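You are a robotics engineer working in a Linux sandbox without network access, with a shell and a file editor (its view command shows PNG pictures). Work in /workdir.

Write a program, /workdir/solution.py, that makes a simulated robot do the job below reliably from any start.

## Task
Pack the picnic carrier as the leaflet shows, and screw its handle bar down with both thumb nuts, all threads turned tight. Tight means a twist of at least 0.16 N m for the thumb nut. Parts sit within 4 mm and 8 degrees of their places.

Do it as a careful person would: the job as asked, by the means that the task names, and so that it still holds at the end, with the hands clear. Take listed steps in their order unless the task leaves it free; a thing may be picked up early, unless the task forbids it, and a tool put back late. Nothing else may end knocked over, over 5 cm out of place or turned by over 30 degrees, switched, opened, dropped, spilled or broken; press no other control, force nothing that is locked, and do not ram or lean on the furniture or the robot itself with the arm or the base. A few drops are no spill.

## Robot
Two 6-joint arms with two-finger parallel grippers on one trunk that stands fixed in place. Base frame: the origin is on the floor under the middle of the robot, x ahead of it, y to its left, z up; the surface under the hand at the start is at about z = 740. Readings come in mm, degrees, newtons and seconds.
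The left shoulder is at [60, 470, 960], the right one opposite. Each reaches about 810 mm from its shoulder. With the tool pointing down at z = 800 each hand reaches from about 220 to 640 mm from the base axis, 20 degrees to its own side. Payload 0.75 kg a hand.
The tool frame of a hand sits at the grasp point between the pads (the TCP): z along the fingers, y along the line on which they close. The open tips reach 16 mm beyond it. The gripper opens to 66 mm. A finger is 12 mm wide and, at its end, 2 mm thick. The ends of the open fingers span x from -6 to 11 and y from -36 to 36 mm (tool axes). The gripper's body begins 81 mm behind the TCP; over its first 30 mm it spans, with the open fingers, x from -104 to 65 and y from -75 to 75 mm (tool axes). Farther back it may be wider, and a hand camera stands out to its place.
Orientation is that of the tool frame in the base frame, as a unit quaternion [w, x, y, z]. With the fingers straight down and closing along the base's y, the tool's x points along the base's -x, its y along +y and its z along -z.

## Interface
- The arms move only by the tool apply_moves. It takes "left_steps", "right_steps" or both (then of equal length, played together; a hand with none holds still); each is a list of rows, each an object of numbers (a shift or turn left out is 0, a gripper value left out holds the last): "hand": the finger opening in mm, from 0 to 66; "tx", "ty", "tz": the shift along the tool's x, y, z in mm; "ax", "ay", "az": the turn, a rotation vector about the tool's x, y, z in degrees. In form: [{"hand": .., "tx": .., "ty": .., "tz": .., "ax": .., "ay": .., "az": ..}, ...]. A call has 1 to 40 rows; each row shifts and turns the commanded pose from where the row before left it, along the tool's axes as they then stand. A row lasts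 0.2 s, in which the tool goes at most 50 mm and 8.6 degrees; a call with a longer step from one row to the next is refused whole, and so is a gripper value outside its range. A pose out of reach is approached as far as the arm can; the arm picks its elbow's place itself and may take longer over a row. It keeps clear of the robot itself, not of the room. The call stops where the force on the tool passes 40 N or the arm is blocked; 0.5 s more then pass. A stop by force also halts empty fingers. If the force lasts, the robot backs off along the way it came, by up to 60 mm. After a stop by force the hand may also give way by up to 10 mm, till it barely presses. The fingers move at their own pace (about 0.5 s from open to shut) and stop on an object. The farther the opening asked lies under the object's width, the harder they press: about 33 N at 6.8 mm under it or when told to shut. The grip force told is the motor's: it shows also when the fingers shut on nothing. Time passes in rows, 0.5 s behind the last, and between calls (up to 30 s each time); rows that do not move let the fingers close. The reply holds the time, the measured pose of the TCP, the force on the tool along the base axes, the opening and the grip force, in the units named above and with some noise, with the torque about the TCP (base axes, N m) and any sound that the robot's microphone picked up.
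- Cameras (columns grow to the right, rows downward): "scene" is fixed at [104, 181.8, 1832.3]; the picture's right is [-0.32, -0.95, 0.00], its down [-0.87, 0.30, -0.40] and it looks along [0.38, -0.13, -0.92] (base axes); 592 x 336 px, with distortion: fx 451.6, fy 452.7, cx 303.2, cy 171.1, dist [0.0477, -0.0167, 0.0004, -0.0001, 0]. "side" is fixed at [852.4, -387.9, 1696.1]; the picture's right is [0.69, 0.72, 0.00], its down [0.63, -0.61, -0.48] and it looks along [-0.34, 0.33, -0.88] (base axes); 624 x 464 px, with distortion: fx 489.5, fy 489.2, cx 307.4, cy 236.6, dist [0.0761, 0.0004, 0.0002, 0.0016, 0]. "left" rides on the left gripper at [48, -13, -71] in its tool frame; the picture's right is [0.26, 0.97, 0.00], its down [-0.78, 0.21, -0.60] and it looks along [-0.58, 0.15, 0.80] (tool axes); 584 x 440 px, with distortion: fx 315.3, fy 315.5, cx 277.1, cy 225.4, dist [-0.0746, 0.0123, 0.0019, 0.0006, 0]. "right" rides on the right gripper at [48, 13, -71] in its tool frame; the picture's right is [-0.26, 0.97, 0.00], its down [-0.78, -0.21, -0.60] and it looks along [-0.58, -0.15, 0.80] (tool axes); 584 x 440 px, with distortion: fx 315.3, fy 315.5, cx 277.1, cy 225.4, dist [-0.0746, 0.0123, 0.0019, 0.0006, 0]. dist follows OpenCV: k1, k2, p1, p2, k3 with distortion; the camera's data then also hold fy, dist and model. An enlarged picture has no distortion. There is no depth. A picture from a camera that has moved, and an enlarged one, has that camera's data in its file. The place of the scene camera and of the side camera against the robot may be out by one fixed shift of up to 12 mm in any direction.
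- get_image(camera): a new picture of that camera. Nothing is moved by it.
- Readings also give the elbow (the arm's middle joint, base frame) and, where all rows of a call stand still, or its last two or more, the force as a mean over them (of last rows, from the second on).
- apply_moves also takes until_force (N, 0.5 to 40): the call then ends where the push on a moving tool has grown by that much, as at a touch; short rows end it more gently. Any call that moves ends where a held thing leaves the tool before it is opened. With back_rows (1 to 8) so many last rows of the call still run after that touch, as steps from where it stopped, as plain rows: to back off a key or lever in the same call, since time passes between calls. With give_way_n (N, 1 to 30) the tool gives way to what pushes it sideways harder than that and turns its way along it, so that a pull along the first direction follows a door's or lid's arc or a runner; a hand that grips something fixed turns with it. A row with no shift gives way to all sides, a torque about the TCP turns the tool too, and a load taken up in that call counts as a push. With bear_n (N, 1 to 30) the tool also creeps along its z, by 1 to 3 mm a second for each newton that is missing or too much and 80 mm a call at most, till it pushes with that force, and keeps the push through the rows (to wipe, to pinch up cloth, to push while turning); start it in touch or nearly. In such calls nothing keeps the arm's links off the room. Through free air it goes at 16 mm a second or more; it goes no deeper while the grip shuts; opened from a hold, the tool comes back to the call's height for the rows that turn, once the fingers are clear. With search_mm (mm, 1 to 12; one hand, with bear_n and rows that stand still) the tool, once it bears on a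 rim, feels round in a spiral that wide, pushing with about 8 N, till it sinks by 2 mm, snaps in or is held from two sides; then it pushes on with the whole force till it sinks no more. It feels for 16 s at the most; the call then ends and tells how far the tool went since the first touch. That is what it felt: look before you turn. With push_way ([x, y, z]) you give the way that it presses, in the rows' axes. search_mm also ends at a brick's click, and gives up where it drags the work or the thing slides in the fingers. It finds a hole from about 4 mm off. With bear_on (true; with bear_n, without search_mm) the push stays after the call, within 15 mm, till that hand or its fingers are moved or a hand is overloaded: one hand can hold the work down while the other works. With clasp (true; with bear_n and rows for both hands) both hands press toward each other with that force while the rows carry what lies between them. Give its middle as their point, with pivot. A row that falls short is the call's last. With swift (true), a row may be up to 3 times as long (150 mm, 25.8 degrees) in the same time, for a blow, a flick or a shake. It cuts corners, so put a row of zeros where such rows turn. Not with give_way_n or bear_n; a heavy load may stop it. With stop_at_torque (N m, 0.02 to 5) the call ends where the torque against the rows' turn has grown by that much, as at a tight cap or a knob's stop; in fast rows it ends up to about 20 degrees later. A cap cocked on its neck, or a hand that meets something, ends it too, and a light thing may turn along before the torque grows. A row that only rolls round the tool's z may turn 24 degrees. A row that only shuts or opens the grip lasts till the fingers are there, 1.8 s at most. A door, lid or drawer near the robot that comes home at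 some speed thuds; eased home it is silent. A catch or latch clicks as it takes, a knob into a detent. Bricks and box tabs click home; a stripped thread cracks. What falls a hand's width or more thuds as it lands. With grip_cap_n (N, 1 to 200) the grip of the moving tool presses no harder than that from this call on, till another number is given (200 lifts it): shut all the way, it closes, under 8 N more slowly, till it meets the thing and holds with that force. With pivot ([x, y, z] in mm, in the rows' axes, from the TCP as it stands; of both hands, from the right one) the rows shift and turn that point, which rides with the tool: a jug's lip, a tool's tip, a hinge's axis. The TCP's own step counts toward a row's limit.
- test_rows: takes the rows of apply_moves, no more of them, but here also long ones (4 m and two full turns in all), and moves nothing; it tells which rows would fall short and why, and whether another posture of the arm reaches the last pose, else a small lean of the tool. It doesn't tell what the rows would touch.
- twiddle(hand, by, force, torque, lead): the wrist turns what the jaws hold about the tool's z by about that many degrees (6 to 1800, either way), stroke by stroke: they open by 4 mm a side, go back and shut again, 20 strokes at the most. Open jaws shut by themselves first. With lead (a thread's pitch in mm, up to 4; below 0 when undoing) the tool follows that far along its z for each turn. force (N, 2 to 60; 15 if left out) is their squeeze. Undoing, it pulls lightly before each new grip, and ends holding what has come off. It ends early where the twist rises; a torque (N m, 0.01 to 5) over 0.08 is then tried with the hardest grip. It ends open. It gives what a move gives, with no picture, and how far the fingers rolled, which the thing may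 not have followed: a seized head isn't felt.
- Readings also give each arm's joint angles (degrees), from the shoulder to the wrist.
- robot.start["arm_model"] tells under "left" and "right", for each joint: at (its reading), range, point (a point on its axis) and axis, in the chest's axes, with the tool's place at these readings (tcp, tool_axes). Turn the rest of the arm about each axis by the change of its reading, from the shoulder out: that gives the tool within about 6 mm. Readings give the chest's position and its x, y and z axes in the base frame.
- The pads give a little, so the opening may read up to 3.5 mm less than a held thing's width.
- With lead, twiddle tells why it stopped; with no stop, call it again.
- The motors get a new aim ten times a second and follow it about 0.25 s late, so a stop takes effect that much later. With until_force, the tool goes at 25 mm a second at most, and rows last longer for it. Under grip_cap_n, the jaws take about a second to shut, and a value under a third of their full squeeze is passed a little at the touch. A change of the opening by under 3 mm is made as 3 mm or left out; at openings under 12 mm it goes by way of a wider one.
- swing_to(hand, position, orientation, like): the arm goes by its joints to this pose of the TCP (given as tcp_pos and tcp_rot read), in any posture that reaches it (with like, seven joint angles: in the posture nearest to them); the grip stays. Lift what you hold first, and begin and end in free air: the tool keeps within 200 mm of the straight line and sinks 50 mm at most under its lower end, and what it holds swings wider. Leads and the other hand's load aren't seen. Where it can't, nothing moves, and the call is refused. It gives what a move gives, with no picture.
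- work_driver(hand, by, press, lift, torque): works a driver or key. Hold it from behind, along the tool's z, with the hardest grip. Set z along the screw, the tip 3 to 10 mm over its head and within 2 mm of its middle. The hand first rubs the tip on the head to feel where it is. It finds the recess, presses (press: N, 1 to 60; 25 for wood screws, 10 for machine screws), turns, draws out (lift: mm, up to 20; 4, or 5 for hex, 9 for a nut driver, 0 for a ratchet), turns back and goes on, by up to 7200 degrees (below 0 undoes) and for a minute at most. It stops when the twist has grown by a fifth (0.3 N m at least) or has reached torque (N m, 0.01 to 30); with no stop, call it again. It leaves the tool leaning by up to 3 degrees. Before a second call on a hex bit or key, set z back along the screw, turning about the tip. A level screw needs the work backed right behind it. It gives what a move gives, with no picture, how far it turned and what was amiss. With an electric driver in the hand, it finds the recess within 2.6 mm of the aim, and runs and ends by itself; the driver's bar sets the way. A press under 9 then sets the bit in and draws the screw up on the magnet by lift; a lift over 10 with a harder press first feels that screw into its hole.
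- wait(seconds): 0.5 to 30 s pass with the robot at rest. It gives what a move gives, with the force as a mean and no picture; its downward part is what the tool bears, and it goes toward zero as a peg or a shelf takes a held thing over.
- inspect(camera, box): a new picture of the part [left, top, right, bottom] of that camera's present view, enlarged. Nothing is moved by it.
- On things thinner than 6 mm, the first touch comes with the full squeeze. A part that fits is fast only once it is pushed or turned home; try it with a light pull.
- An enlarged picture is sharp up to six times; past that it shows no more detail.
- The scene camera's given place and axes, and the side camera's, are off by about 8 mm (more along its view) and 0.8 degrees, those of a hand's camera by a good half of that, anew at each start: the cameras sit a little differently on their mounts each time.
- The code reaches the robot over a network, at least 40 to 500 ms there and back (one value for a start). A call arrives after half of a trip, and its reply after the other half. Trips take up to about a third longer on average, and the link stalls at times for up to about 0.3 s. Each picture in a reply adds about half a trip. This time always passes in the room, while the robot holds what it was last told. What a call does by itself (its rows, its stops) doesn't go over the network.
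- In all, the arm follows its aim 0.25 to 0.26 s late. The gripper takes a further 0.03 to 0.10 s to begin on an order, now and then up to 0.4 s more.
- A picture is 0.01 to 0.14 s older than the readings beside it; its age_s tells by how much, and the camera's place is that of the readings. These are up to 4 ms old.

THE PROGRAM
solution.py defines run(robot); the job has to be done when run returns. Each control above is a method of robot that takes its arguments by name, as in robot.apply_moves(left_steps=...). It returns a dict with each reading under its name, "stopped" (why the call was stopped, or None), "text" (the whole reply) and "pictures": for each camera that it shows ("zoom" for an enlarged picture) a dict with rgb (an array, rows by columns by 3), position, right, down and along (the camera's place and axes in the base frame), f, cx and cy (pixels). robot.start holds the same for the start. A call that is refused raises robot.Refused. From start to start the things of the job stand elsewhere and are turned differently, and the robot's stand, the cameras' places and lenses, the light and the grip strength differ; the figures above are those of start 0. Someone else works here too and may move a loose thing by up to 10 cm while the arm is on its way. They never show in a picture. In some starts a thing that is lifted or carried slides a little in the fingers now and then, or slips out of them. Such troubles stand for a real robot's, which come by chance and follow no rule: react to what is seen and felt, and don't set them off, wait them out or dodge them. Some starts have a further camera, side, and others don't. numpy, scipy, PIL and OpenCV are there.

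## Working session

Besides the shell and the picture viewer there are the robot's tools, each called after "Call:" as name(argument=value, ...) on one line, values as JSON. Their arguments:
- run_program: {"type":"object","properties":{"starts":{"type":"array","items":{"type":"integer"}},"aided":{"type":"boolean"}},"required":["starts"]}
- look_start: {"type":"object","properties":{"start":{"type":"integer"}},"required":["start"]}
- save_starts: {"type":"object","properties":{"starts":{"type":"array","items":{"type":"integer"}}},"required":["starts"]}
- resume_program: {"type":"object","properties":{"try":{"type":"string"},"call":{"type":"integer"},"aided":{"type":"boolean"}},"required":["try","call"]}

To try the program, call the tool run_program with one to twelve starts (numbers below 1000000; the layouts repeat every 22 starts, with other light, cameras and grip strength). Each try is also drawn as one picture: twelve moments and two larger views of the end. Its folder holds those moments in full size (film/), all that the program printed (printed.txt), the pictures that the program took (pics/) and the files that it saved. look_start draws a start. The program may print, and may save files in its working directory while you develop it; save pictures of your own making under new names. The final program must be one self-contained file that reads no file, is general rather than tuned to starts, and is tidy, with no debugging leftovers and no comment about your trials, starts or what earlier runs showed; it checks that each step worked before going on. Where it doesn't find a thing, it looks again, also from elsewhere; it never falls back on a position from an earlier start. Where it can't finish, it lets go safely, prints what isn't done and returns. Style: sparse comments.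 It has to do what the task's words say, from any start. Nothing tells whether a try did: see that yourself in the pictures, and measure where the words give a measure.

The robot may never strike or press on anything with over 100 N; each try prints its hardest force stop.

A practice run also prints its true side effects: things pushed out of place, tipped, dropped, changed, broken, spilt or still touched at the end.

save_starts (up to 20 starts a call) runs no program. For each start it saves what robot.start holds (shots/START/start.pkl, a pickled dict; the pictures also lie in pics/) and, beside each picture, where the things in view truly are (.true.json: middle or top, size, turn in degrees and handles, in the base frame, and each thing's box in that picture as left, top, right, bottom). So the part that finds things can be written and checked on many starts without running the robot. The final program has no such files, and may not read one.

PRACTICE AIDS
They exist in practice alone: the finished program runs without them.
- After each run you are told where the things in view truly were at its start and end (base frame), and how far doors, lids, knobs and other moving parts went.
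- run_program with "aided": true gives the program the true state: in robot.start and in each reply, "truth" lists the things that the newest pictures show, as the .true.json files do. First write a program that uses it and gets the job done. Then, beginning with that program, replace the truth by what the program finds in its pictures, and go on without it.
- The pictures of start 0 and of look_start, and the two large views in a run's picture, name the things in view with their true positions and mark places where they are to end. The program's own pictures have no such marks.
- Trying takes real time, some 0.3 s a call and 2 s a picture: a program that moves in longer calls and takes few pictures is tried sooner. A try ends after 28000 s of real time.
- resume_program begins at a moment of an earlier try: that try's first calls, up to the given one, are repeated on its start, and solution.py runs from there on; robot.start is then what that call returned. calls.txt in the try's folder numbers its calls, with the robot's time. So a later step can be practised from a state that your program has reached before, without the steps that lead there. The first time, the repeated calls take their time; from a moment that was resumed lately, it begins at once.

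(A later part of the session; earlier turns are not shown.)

```bash
cd /workdir && wc -l src/*.py dev/main.py && cat build.sh && cp -r src src_040 && cat src/a_geom.py src/b_parts.py
```

```text
   173 src/a_geom.py
   180 src/b_parts.py
   142 src/c_vision.py
   149 src/c_wfinder.py
   213 src/d_arm.py
   107 src/e_calib.py
   350 src/f_plan.py
   459 src/g_cell.py
   348 src/h_job.py
    11 src/z_main.py
    79 dev/main.py
  2211 total
#!/bin/sh
# usage: build.sh dev [checkpoint.pkl] [extra.py] | build.sh
cd /workdir
if [ -n "$1" ]; then
  cat src/[a-y]_*.py dev/main.py $3 > solution.py
  [ -n "$2" ] && [ "$2" != - ] && python3 -c "import sys,zlib,base64;print('STATE=%r'%base64.b64encode(zlib.compress(open('$2','rb').read())))" >> solution.py
else cat src/[a-z]_*.py | grep -v '#D$' > solution.py; fi
python3 -c "import ast;ast.parse(open('solution.py').read())"
"""Pack the picnic carrier and screw its handle bar down."""
import collections
import contextlib
import copy
import functools
import itertools

import cv2
import numpy as np
from scipy.linalg import block_diag
from scipy.ndimage import gaussian_filter1d, maximum_filter
from scipy.spatial import ConvexHull, cKDTree
from scipy.spatial.transform import Rotation

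X, Y, Z = np.eye(3)
norm = np.linalg.norm


def turn(v):
    return Rotation.from_rotvec(np.radians(v)).as_matrix()


def turn_of(R):
    return np.degrees(Rotation.from_matrix(R).as_rotvec())


def pose(p=(0, 0, 0), R=None):
    T = np.eye(4)
    T[:3, 3] = p
    if R is not None:
        T[:3, :3] = R
    return T


def level(p, yaw=0.0):
    return pose(p, turn(Z * yaw))


def inv(T):
    return pose(-T[:3, :3].T @ T[:3, 3], T[:3, :3].T)


def put(T, P):
    return np.asarray(P, float) @ T[:3, :3].T + T[:3, 3]


def shifted(T, d):
    return pose(T[:3, 3] + d, T[:3, :3])


def nudged(T, x):
    """T shifted by x[:3] and turned about its own origin by x[3:], in the parent's axes."""
    return pose(T[:3, 3] + x[:3], turn(x[3:]) @ T[:3, :3])


def offset(A, B):
    """The nudge that takes B to A."""
    return np.concatenate([A[..., :3, 3] - B[:3, 3], turn_of(A[..., :3, :3] @ B[:3, :3].T)], -1)


def yaw_of(T):
    return np.degrees(np.arctan2(T[1, 0] - T[0, 1], T[0, 0] + T[1, 1]))


def tilt_of(T):
    return np.degrees(np.arccos(np.clip(T[2, 2], -1, 1)))


def wrap(a, period=360.0):
    return (a + period / 2) % period - period / 2


def unit(v):
    return v / (norm(v, axis=-1, keepdims=True) + 1e-12)


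class Block:
    """A convex solid."""

    def __init__(self, corners):
        self.corners = np.array(corners, float)
        hull = ConvexHull(self.corners)
        eq = hull.equations
        self.planes = eq[np.unique(eq.round(4), axis=0, return_index=True)[1]]
        self.sides = []
        for f, others in enumerate(hull.neighbors):
            for g in others:
                if g > f and eq[f, :3] @ eq[g, :3] < 0.9999:
                    i, j = sorted(set(hull.simplices[f]) & set(hull.simplices[g]))
                    self.sides.append((i, j, eq[f, :3], eq[g, :3]))
        self.sides.sort(key=lambda side: side[:2])

    def edges(self, eye, step):
        for i, j, m, n in self.sides:
            a, b = self.corners[i], self.corners[j]
            facing = (m @ (eye - a) > 0, n @ (eye - a) > 0)
            if any(facing):
                count = max(1, int(norm(b - a) / step))
                s = (np.arange(count)[:, None] + 0.5) / count
                yield a + s * (b - a), np.tile(unit(b - a), (count, 1)), not all(facing)

    def span(self, P, D, margin):
        """Where the rays (P, D) enter and leave this solid grown by margin."""
        height = P @ self.planes[:, :3].T + self.planes[:, 3] - margin
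        rate = D @ self.planes[:, :3].T
        t = -height / np.where(np.abs(rate) < 1e-9, 1e-9, rate)
        return np.where(rate <= -1e-9, t, 0).max(1).clip(0), np.where(rate > -1e-9, t, np.inf).min(1)

    def hit(self, P, D, margin):
        enter, leave = self.span(P, D, margin)
        return np.where(enter < leave, enter, np.inf)


def box(x0, x1, y0, y1, z0, z1):
    return Block(list(itertools.product((x0, x1), (y0, y1), (z0, z1))))


class Lathe:
    """A surface of revolution: a profile of (radius, height), run with the solid to its left."""

    def __init__(self, profile, at=None):
        self.profile = np.array(profile, float)
        self.at = np.eye(4) if at is None else at
        self.back = inv(self.at)
        run = unit(np.diff(self.profile, axis=0))
        self.normals = np.c_[run[:, 1], -run[:, 0]]
        self.corners = put(self.at, [(r * np.cos(a), r * np.sin(a), z) for r, z in self.profile
                                     for a in np.arange(16) * np.pi / 8])

    def edges(self, eye, step):
        e, R = put(self.back, eye), self.at[:3, :3]
        reach, bearing = np.hypot(e[0], e[1]), np.arctan2(e[1], e[0])
        for k, (r, z) in enumerate(self.profile):
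            pair = self.normals[[k - 1, k % len(self.normals)]]
            if r < 0.1 or k == len(self.normals):
                continue
            count = max(10, int(2 * np.pi * r / step))
            a = bearing + (np.arange(count) + 0.5) * 2 * np.pi / count
            facing = pair[:, :1] * (reach * np.cos(a - bearing) - r) + pair[:, 1:] * (e[2] - z) > 0
            P = np.c_[r * np.cos(a), r * np.sin(a), np.full(count, z)]
            T = np.c_[-np.sin(a), np.cos(a), np.zeros(count)]
            rim = facing[0] != facing[1]
            yield put(self.at, P[rim]), T[rim] @ R.T, True
            if pair[0] @ pair[1] < 0.85:
                yield put(self.at, P[facing.all(0)]), T[facing.all(0)] @ R.T, False
        for (r0, z0), (r1, z1), (nr, nz) in zip(self.profile, self.profile[1:], self.normals):
            c = (nr * r0 - nz * (e[2] - z0)) / (nr * reach + 1e-12)
            if nr < 0.05 or abs(c) >= 1:
                continue
            count = max(1, int(np.hypot(r1 - r0, z1 - z0) / step))
            s = (np.arange(count)[:, None] + 0.5) / count
            for a in (bearing + np.arccos(c), bearing - np.arccos(c)):
                p = put(self.at, [r0 * np.cos(a), r0 * np.sin(a), z0])
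                q = put(self.at, [r1 * np.cos(a), r1 * np.sin(a), z1])
                yield p + s * (q - p), np.tile(unit(q - p), (count, 1)), True

    def hit(self, P, D, margin):
        P, D = put(self.back, P), D @ self.at[:3, :3]
        nr, nz = self.normals.T
        (r0, z0), (r1, z1) = ((e + margin * self.normals).T for e in (self.profile[:-1], self.profile[1:]))
        z1 = np.where(np.abs(z1 - z0) < 1e-3, z0 - 1e-3 * nz, z1)
        slope = (r1 - r0) / (z1 - z0)
        u, v = r0 + slope * (P[:, 2:] - z0), slope * D[:, 2:]
        a = (D[:, :2] ** 2).sum(1, keepdims=True) - v * v
        b = (P[:, :2] * D[:, :2]).sum(1, keepdims=True) - u * v
        c = (P[:, :2] ** 2).sum(1, keepdims=True) - u * u
        root = np.sqrt(np.maximum(b * b - a * c, 0))
        best = np.full(len(P), np.inf)
        for t in ((-b + root) / (a + 1e-12), (-b - root) / (a + 1e-12)):
            z = P[:, 2:] + t * D[:, 2:]
            good = (root > 0) & (t > 0) & ((z - z0) * (z - z1) <= 0)
            best = np.minimum(best, np.where(good, t, np.inf).min(1))
        return best


TABLE = 740.0
DESK = np.array([[200.0, -640.0], [800.0, 700.0]])
ON_TABLE, ADRIFT = np.array([15, 15, 0.6, 0.15, 0.15, 8]), np.array([15, 15, 15, 10, 10, 10])
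SQUARE, POST, POST_TOP, STUD_TOP, BASE = -47.15, 119.3, 172.4, 192.0, 12.0


class Shape:
    """Solids that move as one. Glossy sides mirror what they stand on, so edges at the heights in `mute` are not used."""

    def __init__(self, solids, mute=(), period=0):
        self.solids, self.mute, self.period = solids, mute, period
        self.corners = np.vstack([solid.corners for solid in solids])

    def edges(self, eye, step):
        out = []
        for k, solid in enumerate(self.solids):
            for P, D, rim in solid.edges(eye, step):
                out.append(np.c_[P, D, np.full(len(P), rim), np.full(len(P), k)])
        out = np.vstack(out)
        for k, z in self.mute:
            out = out[~(np.isin(out[:, 7], k) & (np.abs(out[:, 2] - z) < 0.1))]
        return out[:, :3], out[:, 3:6], out[:, 6] > 0

    def hit(self, P, D, margin):
        return np.min([solid.hit(P, D, margin) for solid in self.solids], 0)


class Group:
    """Several shapes, each at its pose."""

    def __init__(self, members):
        self.members = members

    def edges(self, eye, step):
        found = [(T, *shape.edges(put(inv(T), eye), step)) for shape, T in self.members]
        return (np.vstack([put(T, P) for T, P, _, _ in found]), np.vstack([D @ T[:3, :3].T for T, _, D, _ in found]),
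                np.concatenate([rim for *_, rim in found]))

    def hit(self, P, D, margin):
        return np.min([shape.hit(put(inv(T), P), D @ T[:3, :3], margin) for shape, T in self.members], 0)


def walls(x, outer, inner, z0, z1):
    return [box(x - outer, x + outer, inner, outer, z0, z1), box(x - outer, x + outer, -outer, -inner, z0, z1),
            box(x - outer, x - inner, -inner, inner, z0, z1), box(x + inner, x + outer, -inner, inner, z0, z1)]


def ring(x, y, inner, outer, z0, z1):
    return Lathe([(inner, z0), (outer, z0), (outer, z1), (inner, z1), (inner, z0)], pose((x, y, 0)))


def frame_shape():
    solids = [box(-127, 127, -68, 68, 0, BASE)] + walls(SQUARE, 55.25, 50, BASE, 18.2)
    solids += [ring(47, y, 22.9, 27.25, BASE, 29.3) for y in (33.06, -33.06)] + [ring(91, 0, 14.65, 18.4, BASE, 29.3)]
    for x in (POST, -POST):
        stud = [(0, POST_TOP), (2.9, POST_TOP), (2.9, STUD_TOP - 0.8), (2.1, STUD_TOP), (0, STUD_TOP)]
        solids += [box(x - 5.4, x + 5.4, -17.7, 17.7, BASE, POST_TOP), Lathe(stud, pose((x, 0, 0)))]
    return Shape(solids, [(0, 0), (range(1, 12), BASE), ((9, 11), POST_TOP)], 360)


def bar_shape():
    solids = [box(-131.15, 131.15, -17.8, 17.8, 0, 10.5), Lathe([(5.4, -40), (5.4, 40)], pose((0, 0, 43.3), turn(Y * 90)))]
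    for side in (1, -1):
        solids += [ring(side * POST, 0, 3.6, 3.7, 10.5, 10.52),
                   Lathe([(0, 10.5), (7.8, 10.5), (7.8, 13.6), (5.4, 13.6), (5.4, 33)], pose((side * 50.15, 0, 0)))]
    return Shape(solids, [((3, 5), 10.5)], 180)


@functools.lru_cache(None)
def finger_shape(gap):
    rows = [(16, -1.7, 8.3, -0.1, 1.7), (-29, -17.6, 17.3, 4.4, 21.8), (-43, -23, 25, 5.5, 25), (-56, -29, 28, 6, 26),
            (-66, -24, 24, 6, 26)]
    return Shape([Block([(x, side * (gap / 2 + y), z) for z, x0, x1, y0, y1 in part for x in (x0, x1) for y in (y0, y1)])
                  for part in (rows[:2], rows[1:]) for side in (1, -1)])


class Tips(Shape):
    """The outline of the fingers' ends."""

    def __init__(self, gap):
        super().__init__(finger_shape(gap).solids[:2])

    def edges(self, eye, step):
        P, D, rim = super().edges(eye, step)
        keep = rim & (P[:, 2] > -12)
        return P[keep], D[keep], rim[keep]


SHAPES = {
    'frame': frame_shape(),
    'tier': Shape(walls(0, 54.93, 50.17, 4.6, 46) + [box(-50.17, 50.17, -50.17, 50.17, 4.6, 8.2)], period=90),
    'divider': Shape([box(-48.86, 48.86, -1.94, 1.94, 0, 31), box(-1.94, 1.94, -48.86, 48.86, 0, 31)], [((0, 1), 0)], 90),
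    'lid': Shape([box(-54.9, 54.9, -54.9, 54.9, 4, 10), Lathe([(0, 10), (10.7, 10), (12.07, 26.7), (10.6, 29), (0, 29)])],
                 [(1, 10)], 90),
    'shaker': Shape([Lathe([(0, 0), (14.06, 0), (14.06, 69.7), (12.6, 71.5), (0, 71.5)]),
                     Lathe([(0, 71.5), (3.7, 71.5), (4.9, 80), (0, 80)])]),
    'flask': Shape([Lathe([(0, 0), (20.5, 0), (22, 2), (22, 74.6), (19.07, 85.5), (12.4, 94.3), (12.4, 106), (0, 106)]),
                    Lathe([(0, 106), (12.75, 106), (12.75, 112.6), (10.6, 116), (0, 116)])]),
    'cup': Shape([Lathe([(0, 20), (14, 20), (18.5, 0), (21.54, 0), (19.05, 19.8), (16, 25), (12, 26), (12, 29), (0, 29)])]),
    'bar': bar_shape(),
    'nut': Shape([Lathe([(0, 9), (3, 9), (3, 0), (9.5, 0), (9.5, 2.6), (13.5, 5.4), (13.5, 14.9), (12.5, 16), (0, 16)])]),
    'leaflet': Shape([Block([(y + d, x, z) for x in (-210, 210) for y, z in ((-96.5, 0), (56.5, 265)) for d in (0, 1)])],
                     period=360),
}


# How far a round part is turned from upright when it has fallen over.
FALLEN = {'flask': (90,), 'shaker': (90,), 'cup': (97.2, 180), 'nut': (90, 180)}


def touching(kind, R):
    return pose(-Z * (SHAPES[kind].corners @ R[2]).min(), R)


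def stances(kind):
    """The poses in which a thing may rest on the plane z = 0, upright first."""
    return [np.eye(4)] + [touching(kind, turn(Y * angle)) for angle in FALLEN.get(kind, ())]


def resting(kind, T):
    """The pose at rest on the table that is nearest to T."""
    S = min(stances(kind), key=lambda S: abs(tilt_of(S) - tilt_of(T)))
    yaw = np.degrees(np.arctan2(T[1, 2], T[0, 2])) if abs(S[2, 2]) < 0.5 else yaw_of(T) * (S[2, 2] > 0)
    return level((*T[:2, 3], TABLE), yaw) @ S


def aground(kind, T):
    rest = resting(kind, T)
    return T[2, 3] < rest[2, 3] + 3 and norm(T[:3, 2] - rest[:3, 2]) < 0.09


def circle(r, z, count, x=0.0, y=0.0):
    return [(x + r * np.cos(a), y + r * np.sin(a), z) for a in np.arange(count) * 2 * np.pi / count]


def square(half, z, x=0.0):
    return [(x + a, b, z) for t in (-0.55 * half, 0.55 * half) for a, b in ((half, t), (-half, t), (t, half), (t, -half))]


# Log brightness, red over green and blue over green, against the table's wood, and how much each varies; also in glare.
WOOD = np.array([5.0, 0.16, -0.3])
COLOURS = {
    'red': [((-0.75, 0.78, 0.03), (0.4, 0.32, 0.17)), ((-0.3, 0.3, 0.2), (0.3, 0.15, 0.12)), ((-1.7, 0.9, -0.1), (0.4, 0.3, 0.1))],
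    'black': [((-1.25, -0.04, 0.16), (0.45, 0.13, 0.16)), ((-0.5, -0.12, 0.27), (0.35, 0.08, 0.09)),
              ((-0.3, -0.24, 0.48), (0.25, 0.07, 0.1))],
    'green': [((-0.35, -0.42, -0.26), (0.5, 0.15, 0.3))], 'pink': [((-0.05, 0.27, 0.33), (0.45, 0.17, 0.11))],
    'white': [((0.35, -0.13, 0.22), (0.35, 0.08, 0.1))], 'gold': [((-0.85, 0.15, -0.9), (0.4, 0.1, 0.33))],
    'grey': [((-0.43, 0, 0.02), (0.22, 0.07, 0.1)), ((-0.28, -0.11, 0.2), (0.28, 0.06, 0.09))],
    'cork': [((-0.12, 0.06, -0.12), (0.22, 0.05, 0.07))],
    'straw': [((-0.2, 0.03, -0.13), (0.28, 0.06, 0.09))], 'paper': [((0.15, -0.08, 0.17), (0.35, 0.08, 0.1))],
}

MARKS = {
    'frame': {'red': square(52.6, 18.2, SQUARE) + circle(25, 29.3, 4, 47, 33) + circle(25, 29.3, 4, 47, -33),
              'black': circle(30, BASE, 4, SQUARE) + [(x, y, BASE) for x in (-115, -50, 15, 105) for y in (-62, 62)]},
    'divider': {'red': circle(15, 31, 4) + circle(30, 31, 4) + circle(44, 31, 4)},
    'lid': {'black': circle(24, 10, 6) + square(49, 10), 'red': circle(5, 29, 3)},
    'shaker': {'red': circle(1.5, 78, 3), 'straw': circle(8, 40, 4) + circle(9, 66, 4)},
    'flask': {'grey': circle(14, 30, 4) + circle(16, 68, 4), 'cork': circle(6, 113, 3)},
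    'cup': {'red': circle(7, 26, 3) + circle(15.5, 18, 6)},
    'bar': {'black': [(x, y, 10.5) for x in (-110, -75, 75, 110) for y in (-10, 10)], 'gold': [(x, 0, 47) for x in (-30, 0, 30)]},
    'nut': {'gold': circle(8, 13, 5)},
    'leaflet': {'paper': [(-97 + 153 * s, x, 265 * s) for s in (0.03, 0.3, 0.6, 0.85) for x in (-203, -105, 105, 203)]},
    **{colour + ' tier': {colour: square(52.5, 46) + square(35, 8.2)} for colour in ('green', 'white', 'pink')},
}

# The leaflet's steps: the parts and their seats in the frame's axes.
STEPS = [('green tier', [(SQUARE, 0, 14.7)]), ('divider', [(SQUARE, 0, 23.0)]), ('white tier', [(SQUARE, 0, 57.0)]),
         ('pink tier', [(SQUARE, 0, 99.1)]), ('lid', [(SQUARE, 0, 141.2)]), ('shaker', [(91, 0, 14.0)]),
         ('flask', [(47, 33.06, 14.0), (47, -33.06, 14.0)]), ('cup', [(47, 33.06, 110.0), (47, -33.06, 110.0)]),
         ('bar', [(0, 0, POST_TOP)]), ('nut', [(POST, 0, POST_TOP + 10.5), (-POST, 0, POST_TOP + 10.5)])]

# How far above its seat a part enters and is let go, and its wiggle on the way in, in mm and degrees.
Fitting = collections.namedtuple('Fitting', 'depth early sway twist')
FITS = {'tier': Fitting(4.2, 0, 0.8, 0.8), 'divider': Fitting(38, 0, 0.5, 0), 'lid': Fitting(4, 0, 0.8, 0.8),
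        'shaker': Fitting(15.3, 7, 1.0, 0), 'flask': Fitting(15.3, 0, 0.8, 0), 'cup': Fitting(19, 0, 0, 0),
        'bar': Fitting(19.6, 0, 0, 1.3), 'nut': Fitting(9.1, 4, 0, 0)}
RELEASE, REGRIP = 9, 5
```

```bash
cd /workdir && cat src/h_job.py
```

```text
def seated(kind, miss):
    """Whether a part that misses its seat by so much is all the way in. A shallow foot must be in on all sides."""
    if FITS[kind].depth < 10:
        return miss[2] + 50 * np.radians(np.abs(miss[3:5]).max()) < 2.7
    return miss[2] < 4 and norm(miss[3:5]) < 7


class Job(Cell):
    """The leaflet's steps."""

    def __init__(self, robot):
        super().__init__(robot)
        self.todo = [part.name for part in self.parts]

    def prepare(self):
        for arm in self.arms:
            arm.sync()
        self.persist(self.search, [self.frame, self.leaflet])
        self.persist(self.calibrate, 5)
        self.leaflet.lost = True
        self.persist(self.search, [self.leaflet] + self.parts)
        self.measure_desk()
        checkpoint(self, 'surveyed') #D

    def measure_desk(self):
        """The table is sure to reach as far as the things on it do."""
        rims = np.vstack([put(thing.T, thing.footprint)[:, :2] for thing in self.things()])
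        self.desk = np.array([rims.min(0), rims.max(0)])

    def place_frame(self):
        """Bring the frame to where the hands reach all of it."""
        station = choose_station(self.arms, self.desk, self.frame, self.things(self.frame))
        trace('station', self.frame.T[:2, 3], yaw_of(self.frame.T), '->', station[:2, 3], yaw_of(station)) #D
        start = self.frame.T
        for _ in range(16):
            if self.persist(self.work_towards, station):
                break
        if self.frame.T is not start:
            self.persist(self.calibrate, 3)

    def work_towards(self, station):
        """Clear one part, or move the frame. True when nothing is left to do."""
        left = offset(station, self.frame.T)
        arrived = norm(left[:2]) < 8 and abs(left[5]) < 4
        path = slide_path(self.frame.T, self.frame.T if arrived else station, 25)
        choices = [choice for name, seats in STEPS for choice in self.clearings(name, seats, path)]
        transfer, part = min(choices, key=lambda choice: choice[0].cost, default=(None, None))
        if transfer and transfer.arm:
            trace('clear', part.name, transfer.cost, part.T[:2, 3], '->', transfer.T[:2, 3]) #D
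            self.shift(part, transfer)
            return False
        for _, part in choices:
            hemmed = taking_costs(self.arms, part, self.things()).min() == np.inf
            if hemmed and (arrived or in_the_way(path, part)) and self.make_room(part):
                return False
        if not arrived:
            self.carry_frame(path)
        return arrived

    def clearings(self, name, seats, path):
        """Transfers for the parts of this name that are in the frame's way, or from where the packed carrier bars their way."""
        parts = [part for part in self.parts if part.name == name]
        kind, carrier = parts[0].kind, np.vstack([TRUNK, put(path[-1], carrier_before(name))])
        swept = np.vstack([put(T, self.frame.footprint) for T in path])
        targets = [Reach(self.arms, kind, path[-1] @ pose(seat + Z * FITS[kind].early), carrier, True) for seat in seats]
        direct = {(part, target): relay(Reach(self.arms, kind, part.T, carrier), target).cost for part in parts for target in targets}
        order = min(itertools.permutations(parts), key=lambda order: sum(min(direct[pair], 30) for pair in zip(order, targets)))
        for part, target in zip(order, targets):
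            cost, now = np.inf if in_the_way(path, part) else direct[part, target], self.points(part)
            if cost > target.cost.min() + REGRIP + 3:
                spots, stop_cost = free_spots(part, self.desk, now, swept)
                early, late = (Reach(self.arms, kind, spots, points) for points in (now, np.vstack([now, carrier])))
                transfer = relay(Reach(self.arms, kind, part.T, now), target, [late, early, early], stop_cost, 1)
                if transfer.cost + 3 <= cost:
                    yield transfer, part

    def carry_frame(self, path):
        """Pinch the frame and take it, just off the table, as far along the path as one grip allows."""
        frame = self.frame
        cost = np.maximum.accumulate(strains(self.arms, 'frame', path)[..., 0]) + of_grips('frame', 'cost')[:, 0]
        cost += np.linspace(25, 0, len(path))[:, None, None]
        cost[:4] = np.inf
        posts = put(inv(frame.T), frame.crown[frame.crown[:, 2] > TABLE + 40])
        for k in np.argsort(cost, None):
            end, a, row = np.unravel_index(k, cost.shape)
            arm, grip = self.arms[a], grips_on('frame')[row, 0]
            if cost.flat[k] == np.inf:
                raise Trouble('no hand can move the frame')
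            others = posts[norm(posts[:, :2] - put(grip.G, grip.pad)[:2], axis=1) > 30]
            if all(tightness(T @ grip.G, grip.opening, np.vstack([self.points(frame), put(T, others)])) < 1 for T in path[:end + 1]):
                break
        trace('carry', arm.side, row, end, cost.flat[k]) #D
        self.take(arm, frame, grip)
        start, hover = frame.T, 0
        while put(grip.G, grip.pad)[2] < 100 and frame.T[2, 3] < start[2, 3] + 2.5 and hover < 25:
            hover += 5
            arm.follow([arm.joints(shifted(start, hover * Z) @ inv(frame.held))], learn=False)
        trace('  lifted', hover, offset(frame.T, start)) #D
        way = np.array([shifted(T, hover * Z) @ inv(frame.held) for T in slide_path(start, path[end], 40)])
        arm.follow(timed(arm, arm.joints(way), 50.0), learn=False)
        lag = offset(path[end], frame.T) * [1, 1, 0, 0, 0, 1]
        lead = nudged(path[end], lag.clip(-15, 15)) @ inv(frame.held)
        arm.follow(arm.line(shifted(lead, hover * Z), 30, way[-1]), learn=False)
        trace('  carried', lag, offset(frame.T, path[end]), arm.gap) #D
        arm.move(resting('frame', frame.T) @ inv(frame.held), 15, learn=False)
        self.let_go(arm)
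        frame.T = resting('frame', frame.T)
        self.spot(arm.look(), frame)

    def seat_for(self, kind, seat):
        """The seat's pose in the frame's axes, as near to its place as the tier or flask under it allows."""
        under = [part for part in self.packed() if part.kind in ('tier', 'flask') and norm(part.seat[:2, 3] - seat[:2]) < 10]
        if not under:
            return pose(seat)
        below = max(under, key=lambda part: part.seat[2, 3])
        top, play = put(below.seat, Z * below.height)[:2], 0.3 if kind == 'divider' else 0.7
        yaw = wrap(yaw_of(below.seat), 90) if below.kind == 'tier' else 0
        return level((*np.clip(seat[:2], top - play, top + play), seat[2]), yaw - np.clip(yaw, -0.4, 0.4))

    def fetch(self, name, seats):
        """Take one of the loose parts of this name so that it can go on one of the seats."""
        kind = name.split()[-1]
        ends = np.array([self.frame.T @ shifted(self.seat_for(kind, seat), FITS[kind].early * Z) for seat in seats])
        for _ in range(5):
            choices = []
            for part in (part for part in self.parts if part.name == name and part.seat is None):
                points = self.points(part)
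                source, target = Reach(self.arms, kind, part.T, points), Reach(self.arms, kind, ends, points, True)
                transfer = relay(source, target)
                if transfer.cost > source.taking_costs().min() + target.cost.min() + REGRIP:
                    spots, stop_cost = free_spots(part, self.desk, points, self.frame.crown)
                    transfer = relay(source, target, [Reach(self.arms, kind, spots, points)] * 3, stop_cost)
                choices.append((transfer, part))
            transfer, part = min(choices, key=lambda choice: choice[0].cost)
            trace('fetch', name, transfer.cost, transfer.stops, transfer.arm and transfer.T[:2, 3]) #D
            if not transfer.arm and not part.shaken:
                part.lose()
                raise Again(f'no grip takes the {name} where it seems to be')
            if not transfer.arm or transfer.stops:
                self.advance(part, transfer)
            else:
                if kind == 'lid':
                    # In the hand, the lid hides the carrier.
                    self.travel(transfer.arm, shifted(transfer.T @ transfer.leave.G, 50 * Z), 66)
                    self.see_carrier(transfer.arm, transfer.arm.look())
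                self.take(transfer.arm, part, transfer.take)
                return transfer.arm, seats[norm(ends - transfer.T, axis=(1, 2)).argmin()], transfer.leave
        raise Again(f'no grip takes the {name} to its place')

    def observe(self, arm, S):
        """Measure the load and the carrier, and make sure that this hold still takes the load to the seat S."""
        part, (view, score) = arm.load, self.see_load(arm)
        if score < 0.2:
            raise Again(f'the {part.name} can not be made out in the fingers')
        self.see_carrier(arm, view)
        askew, tool = tilt_of(inv(part.grip.G @ part.held)), self.frame.T @ shifted(S, FITS[part.kind].early * Z) @ inv(part.held)
        if askew > (7 if part.kind == 'nut' else 12) or rise_of_hand(tool, arm.gap, self.points(part), -1) or strain(arm, tool) == np.inf:
            trace('  askew', askew, rise_of_hand(tool, arm.gap, self.points(part), -1), strain(arm, tool)) #D
            raise Again(f'the {part.name} has slid too far in the fingers')

    def pack(self, name, seats):
        """Put one part of this name on one of the seats. Returns that part and that seat."""
        arm, seat, grip = self.fetch(name, seats)
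        part, S = arm.load, self.seat_for(arm.load.kind, seat)
        S = S @ level((0, 0, 0), yaw_of(grip.G @ inv(part.grip.G)))
        if part.kind == 'nut':
            self.start_nut(arm, S)
        else:
            self.insert(arm, S)
        self.let_go(arm)
        self.confirm(arm, part, S)
        return part, seat

    def insert(self, arm, S):
        """Lower the load onto the seat S, wiggling as it enters."""
        part, (depth, early, sway, twist) = arm.load, FITS[arm.load.kind]

        def goal(up, aside=(0, 0), yaw=0.0):
            return self.frame.T @ S @ level((*aside, up), yaw) @ inv(part.held)

        above = goal(depth + 15)
        self.travel(arm, shifted(above, Z * rise_of(arm, arm.joints(above), arm.gap, self.points(part), 18, part)))
        self.observe(arm, S)
        if arm.T[2, 3] > above[2, 3] + 25:
            arm.move(goal(depth + 15), 70)
        for attempt, aside in enumerate([(0, 0), (0, 0), (1.5, 0), (-1.5, 0), (0, 1.5), (0, -1.5)]):
            arm.move(goal(depth + 5), 40)
            self.observe(arm, S)
            if part.kind == 'bar':
                self.watch_bar(arm)
            arm.move(goal(depth + 2.5, aside), 20)
            arm.settle(goal(depth + 2.5, aside), 0.6, part.held[:3, 3])
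            trace('  aligned', offset(arm.T @ part.held, goal(0) @ part.held)) #D
            bottom = early or (0.5 if part.kind == 'cup' else -3)
            low = max(depth - (12 if part.kind == 'bar' else 6), bottom)
            phases = np.linspace(0, 1, 25)
            size = (1 + 0.5 * bool(attempt)) * np.minimum(1, 6 * np.minimum(phases, 1 - phases))
            wiggle = [goal(depth + 2 + s * (low - depth - 2), aside + k * sway * np.array([np.cos(6 * np.pi * s), np.sin(6 * np.pi * s)]),
                           k * twist * np.sin(5 * np.pi * s)) for s, k in zip(phases, size)]
            arm.follow(arm.joints(np.array(wiggle)), learn=False)
            trace('  wiggled', low, offset(arm.T @ part.held, goal(0) @ part.held)) #D
            if low > bottom and (inv(self.frame.T @ S) @ part.T)[2, 3] < low + 4:
                arm.move(goal(bottom), 20, learn=False)
            self.observe(arm, S)
            miss = offset(inv(self.frame.T) @ part.T, S)
            trace('  bottom', miss) #D
            if seated(part.kind, miss - np.r_[early * Z, 0, 0, 0]):
                arm.move(goal(miss[2] + 0.8), 15, learn=False)
                arm.settle(goal(miss[2] + 0.8), 0.7, part.held[:3, 3], 3 * (part.kind in ('tier', 'lid', 'cup')))
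                trace('  centred', offset(inv(self.frame.T) @ part.T, S)) #D
                return
            arm.move(shifted(arm.T, Z * (depth + 5 - miss[2])), 20, learn=False)
        raise Again(f'the {part.name} does not go in')

    def watch_bar(self, arm):
        """The hand's camera can't see the bar's ends, so a fixed camera tells how they stand to the studs."""
        bar, corners = arm.load, np.r_[np.eye(3), -np.eye(3)] * [70, 60, 20]
        for camera in sorted(self.cameras):
            boxes = [self.cameras[camera].box_round(put(self.frame.T, corners + [x, 0, 180])) for x in (POST - 20, 20 - POST)]
            views = [self.fixed_view(camera, box) for box in boxes]
            bar.T = arm.T @ bar.held
            if self.register(camera, views, np.array([3, 3, 3, 0.4, 0.4, 0.4])):
                sights = [(self.furnish(view, bar), bar.shape) for view in views]
                fits = {x: Fit(sights, bar.T @ pose((x, 0, 0)), np.array([3, 3, 1, 1, 1, 1]), None, WIDE) for x in range(-20, 21, 4)}
                fit = fits[max(fits, key=lambda x: fits[x].count * (fits[x].score - 0.3) - abs(x) / 2)]
                trace('  bars', ' '.join(f'{f.score:.2f}/{f.count}/{(inv(bar.T) @ f.T)[0, 3]:.1f}' for f in fits.values()), show='bar2', view=sights[1][0], items=[(bar.shape, fit.T)]) #D
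                trace('  bar', camera, fit.score, fit.count, offset(inv(self.frame.T) @ fit.T, inv(self.frame.T) @ bar.T), fit.spread, show='bar', view=self.furnish(views[0], bar), items=[(bar.shape, fit.T)]) #D
                if fit.score > 0.3 and fit.spread[:2].max() < 0.8:
                    bar.T, bar.held = fit.T, inv(arm.T) @ fit.T
                    return

    def confirm(self, arm, part, S):
        """Look whether the part that was let go sits on the seat S."""
        view = arm.look()
        part.T = self.frame.T @ S @ level((0, 0, 8 * (part.kind == 'nut')), yaw_of(inv(self.frame.T @ S) @ part.T))
        self.see_carrier(arm, view)
        finder = Finder(self.furnish(view, part))
        fit = finder.rate(part, Fit([(finder.view, part.shape)], part.T, np.array([3, 3, 4, 2, 2, 3]), None, WIDE), True)
        miss = offset(inv(self.frame.T) @ fit.T, S)
        trace('RESULT', part.name, fit.merit, fit.score, miss, show='result', view=finder.view, items=[(part.shape, fit.T)]) #D
        part.T = fit.T
        if fit.merit < 0.12:
            part.lose()
            raise Again(f'the {part.name} did not stay')
        if part.kind != 'nut' and (norm(miss[:2]) > 3.2 or not seated(part.kind, miss)):
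            raise Again(f'the {part.name} does not sit right')
        part.seat = inv(self.frame.T) @ fit.T

    def over_stud(self, arm, S, up, roll, held):
        """The tool pose that has a nut, sitting at held in the fingers, up over the seat S with the wrist at this roll."""
        T = level(put(self.frame.T @ S, up * Z))
        return T @ level((0, 0, 0), arm.joints(T @ inv(held))[5] - roll) @ inv(held)

    def start_nut(self, arm, S):
        """Set the held nut on its stud and turn it until the thread has it."""
        nut, depth = arm.load, FITS['nut'].depth

        def goal(up, roll=-130, aside=(0, 0)):
            return self.over_stud(arm, S @ pose((*aside, 0)), depth + up, roll, nut.held)

        self.travel(arm, goal(40))
        self.observe(arm, S)
        for aside in [(0, 0), (0, 0), (1.5, 0), (-1.5, 0), (0, 1.5), (0, -1.5)]:
            self.travel(arm, goal(25), margin=3.0)
            self.observe(arm, S)
            arm.move(goal(2, aside=aside), 30)
            arm.settle(goal(2, aside=aside), 0.5, nut.held[:3, 3])
            trace('  aligned', offset(inv(self.frame.T) @ arm.T @ nut.held, S)[:3]) #D
            turning = [goal(max(2 - k * 0.7, -5.5), -130 + 7.5 * k, aside) for k in range(38)]
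            arm.follow(arm.joints(np.array(turning)), learn=False)
            self.observe(arm, S)
            miss = offset(inv(self.frame.T) @ nut.T, S)
            trace('  turned', miss[:3], arm.twist) #D
            if miss[2] < depth - 1.8 and norm(miss[:2]) < 3:
                arm.move(arm.T, 15, learn=False)
                return
            arm.move(shifted(arm.T, 12 * Z), 20, learn=False)
        raise Again('the nut does not start on its stud')

    def tighten(self, nut):
        """Run a started nut down, stroke by stroke, and turn it tight."""
        S = pose((np.sign(nut.seat[0, 3]) * POST, 0, POST_TOP + 10.5))
        centred, deep = (inv(Grip((0, 0, 9.5), 90, 0, 27, pad=(x, 0, 10)).G) for x in (0.5, 2.5))
        arm = min(self.arms, key=lambda arm: strain(arm, self.over_stud(arm, S, 5, 0, centred)))
        idle, up, home = [], nut.seat[2, 3] - S[2, 3], False
        self.travel(arm, self.over_stud(arm, S, up + 25, -140, centred), 38, margin=3.0)
        for _ in range(20):
            self.see_carrier(arm, arm.look())
            tool = self.over_stud(arm, S, up, -60 if home else -145, deep if home else centred)
            arm.move(tool, 40)
            arm.settle(tool, 0.7, (0, 0, 10), 3)
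            arm.fingers(0, grip_cap_n=200)
            trace('  grip', offset(arm.T, tool)[:3], arm.gap, 'up', up) #D
            if not 23 < arm.gap < 29:
                raise Again('the fingers miss the nut')
            # A hand that lags behind the sinking nut would lift the carrier and shake the tiers about.
            arm.follow([arm.joints(shifted(arm.T, -2 * Z))], learn=False)
            if home and self.twist_home(arm, np.median(idle) if idle else 0.15):
                self.let_go(arm)
                arm.sync()
                return
            before = arm.q[5]
            if not home and arm.roll(290, 15.0, stop_at_torque=0.08):
                idle.append(arm.twist)
                up = max(up - 290 / 360, 0)
                trace('  stroke', arm.twist, arm.gap, arm.q[5]) #D
                arm.fingers(38)
                arm.roll(-290)
            else:
                trace('  met', arm.twist, arm.gap, arm.q[5] - before) #D
                up, home = max(up - (arm.q[5] - before) / 360, 0), not home
                arm.play([arm.aim, shifted(arm.aim, 10 * Z), shifted(arm.aim, 30 * Z)], 38)
                arm.sync()
                self.travel(arm, self.over_stud(arm, S, up + 25, -60 if home else -145, centred), margin=3.0)
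            nut.seat = shifted(S, up * Z)
        raise Trouble('a nut does not come tight')

    def twist_home(self, arm, idle):
        """Turn on by small steps. True once the twist, less the wrist's own friction, is well over what is asked."""
        twists, gap = [0.0], arm.gap
        for _ in range(30):
            arm.roll(3.0 if twists[-1] < 0.08 else 1.0)
            twists.append(arm.twist - idle)
            if min(twists[-2:]) > 0.25 or arm.gap < gap - 2:
                break
        trace('  twists', idle, np.array(twists), gap, arm.gap) #D
        arm.roll(-2.0)
        return np.sort(twists)[-2] > 0.22

    def work(self):
        self.prepare()
        self.place_frame()
        for name, seats in STEPS:
            self.do_step(name, list(seats))
        self.persist(self.park_both)

    def do_step(self, name, seats):
        while seats:
            checkpoint(self, name) #D
            part, seat = self.persist(self.pack, name, seats)
            if name == 'nut':
                checkpoint(self, 'tighten') #D
                self.persist(self.tighten, part)
                part.tight = True #D
            seats.remove(seat)
            self.todo.remove(name)
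```

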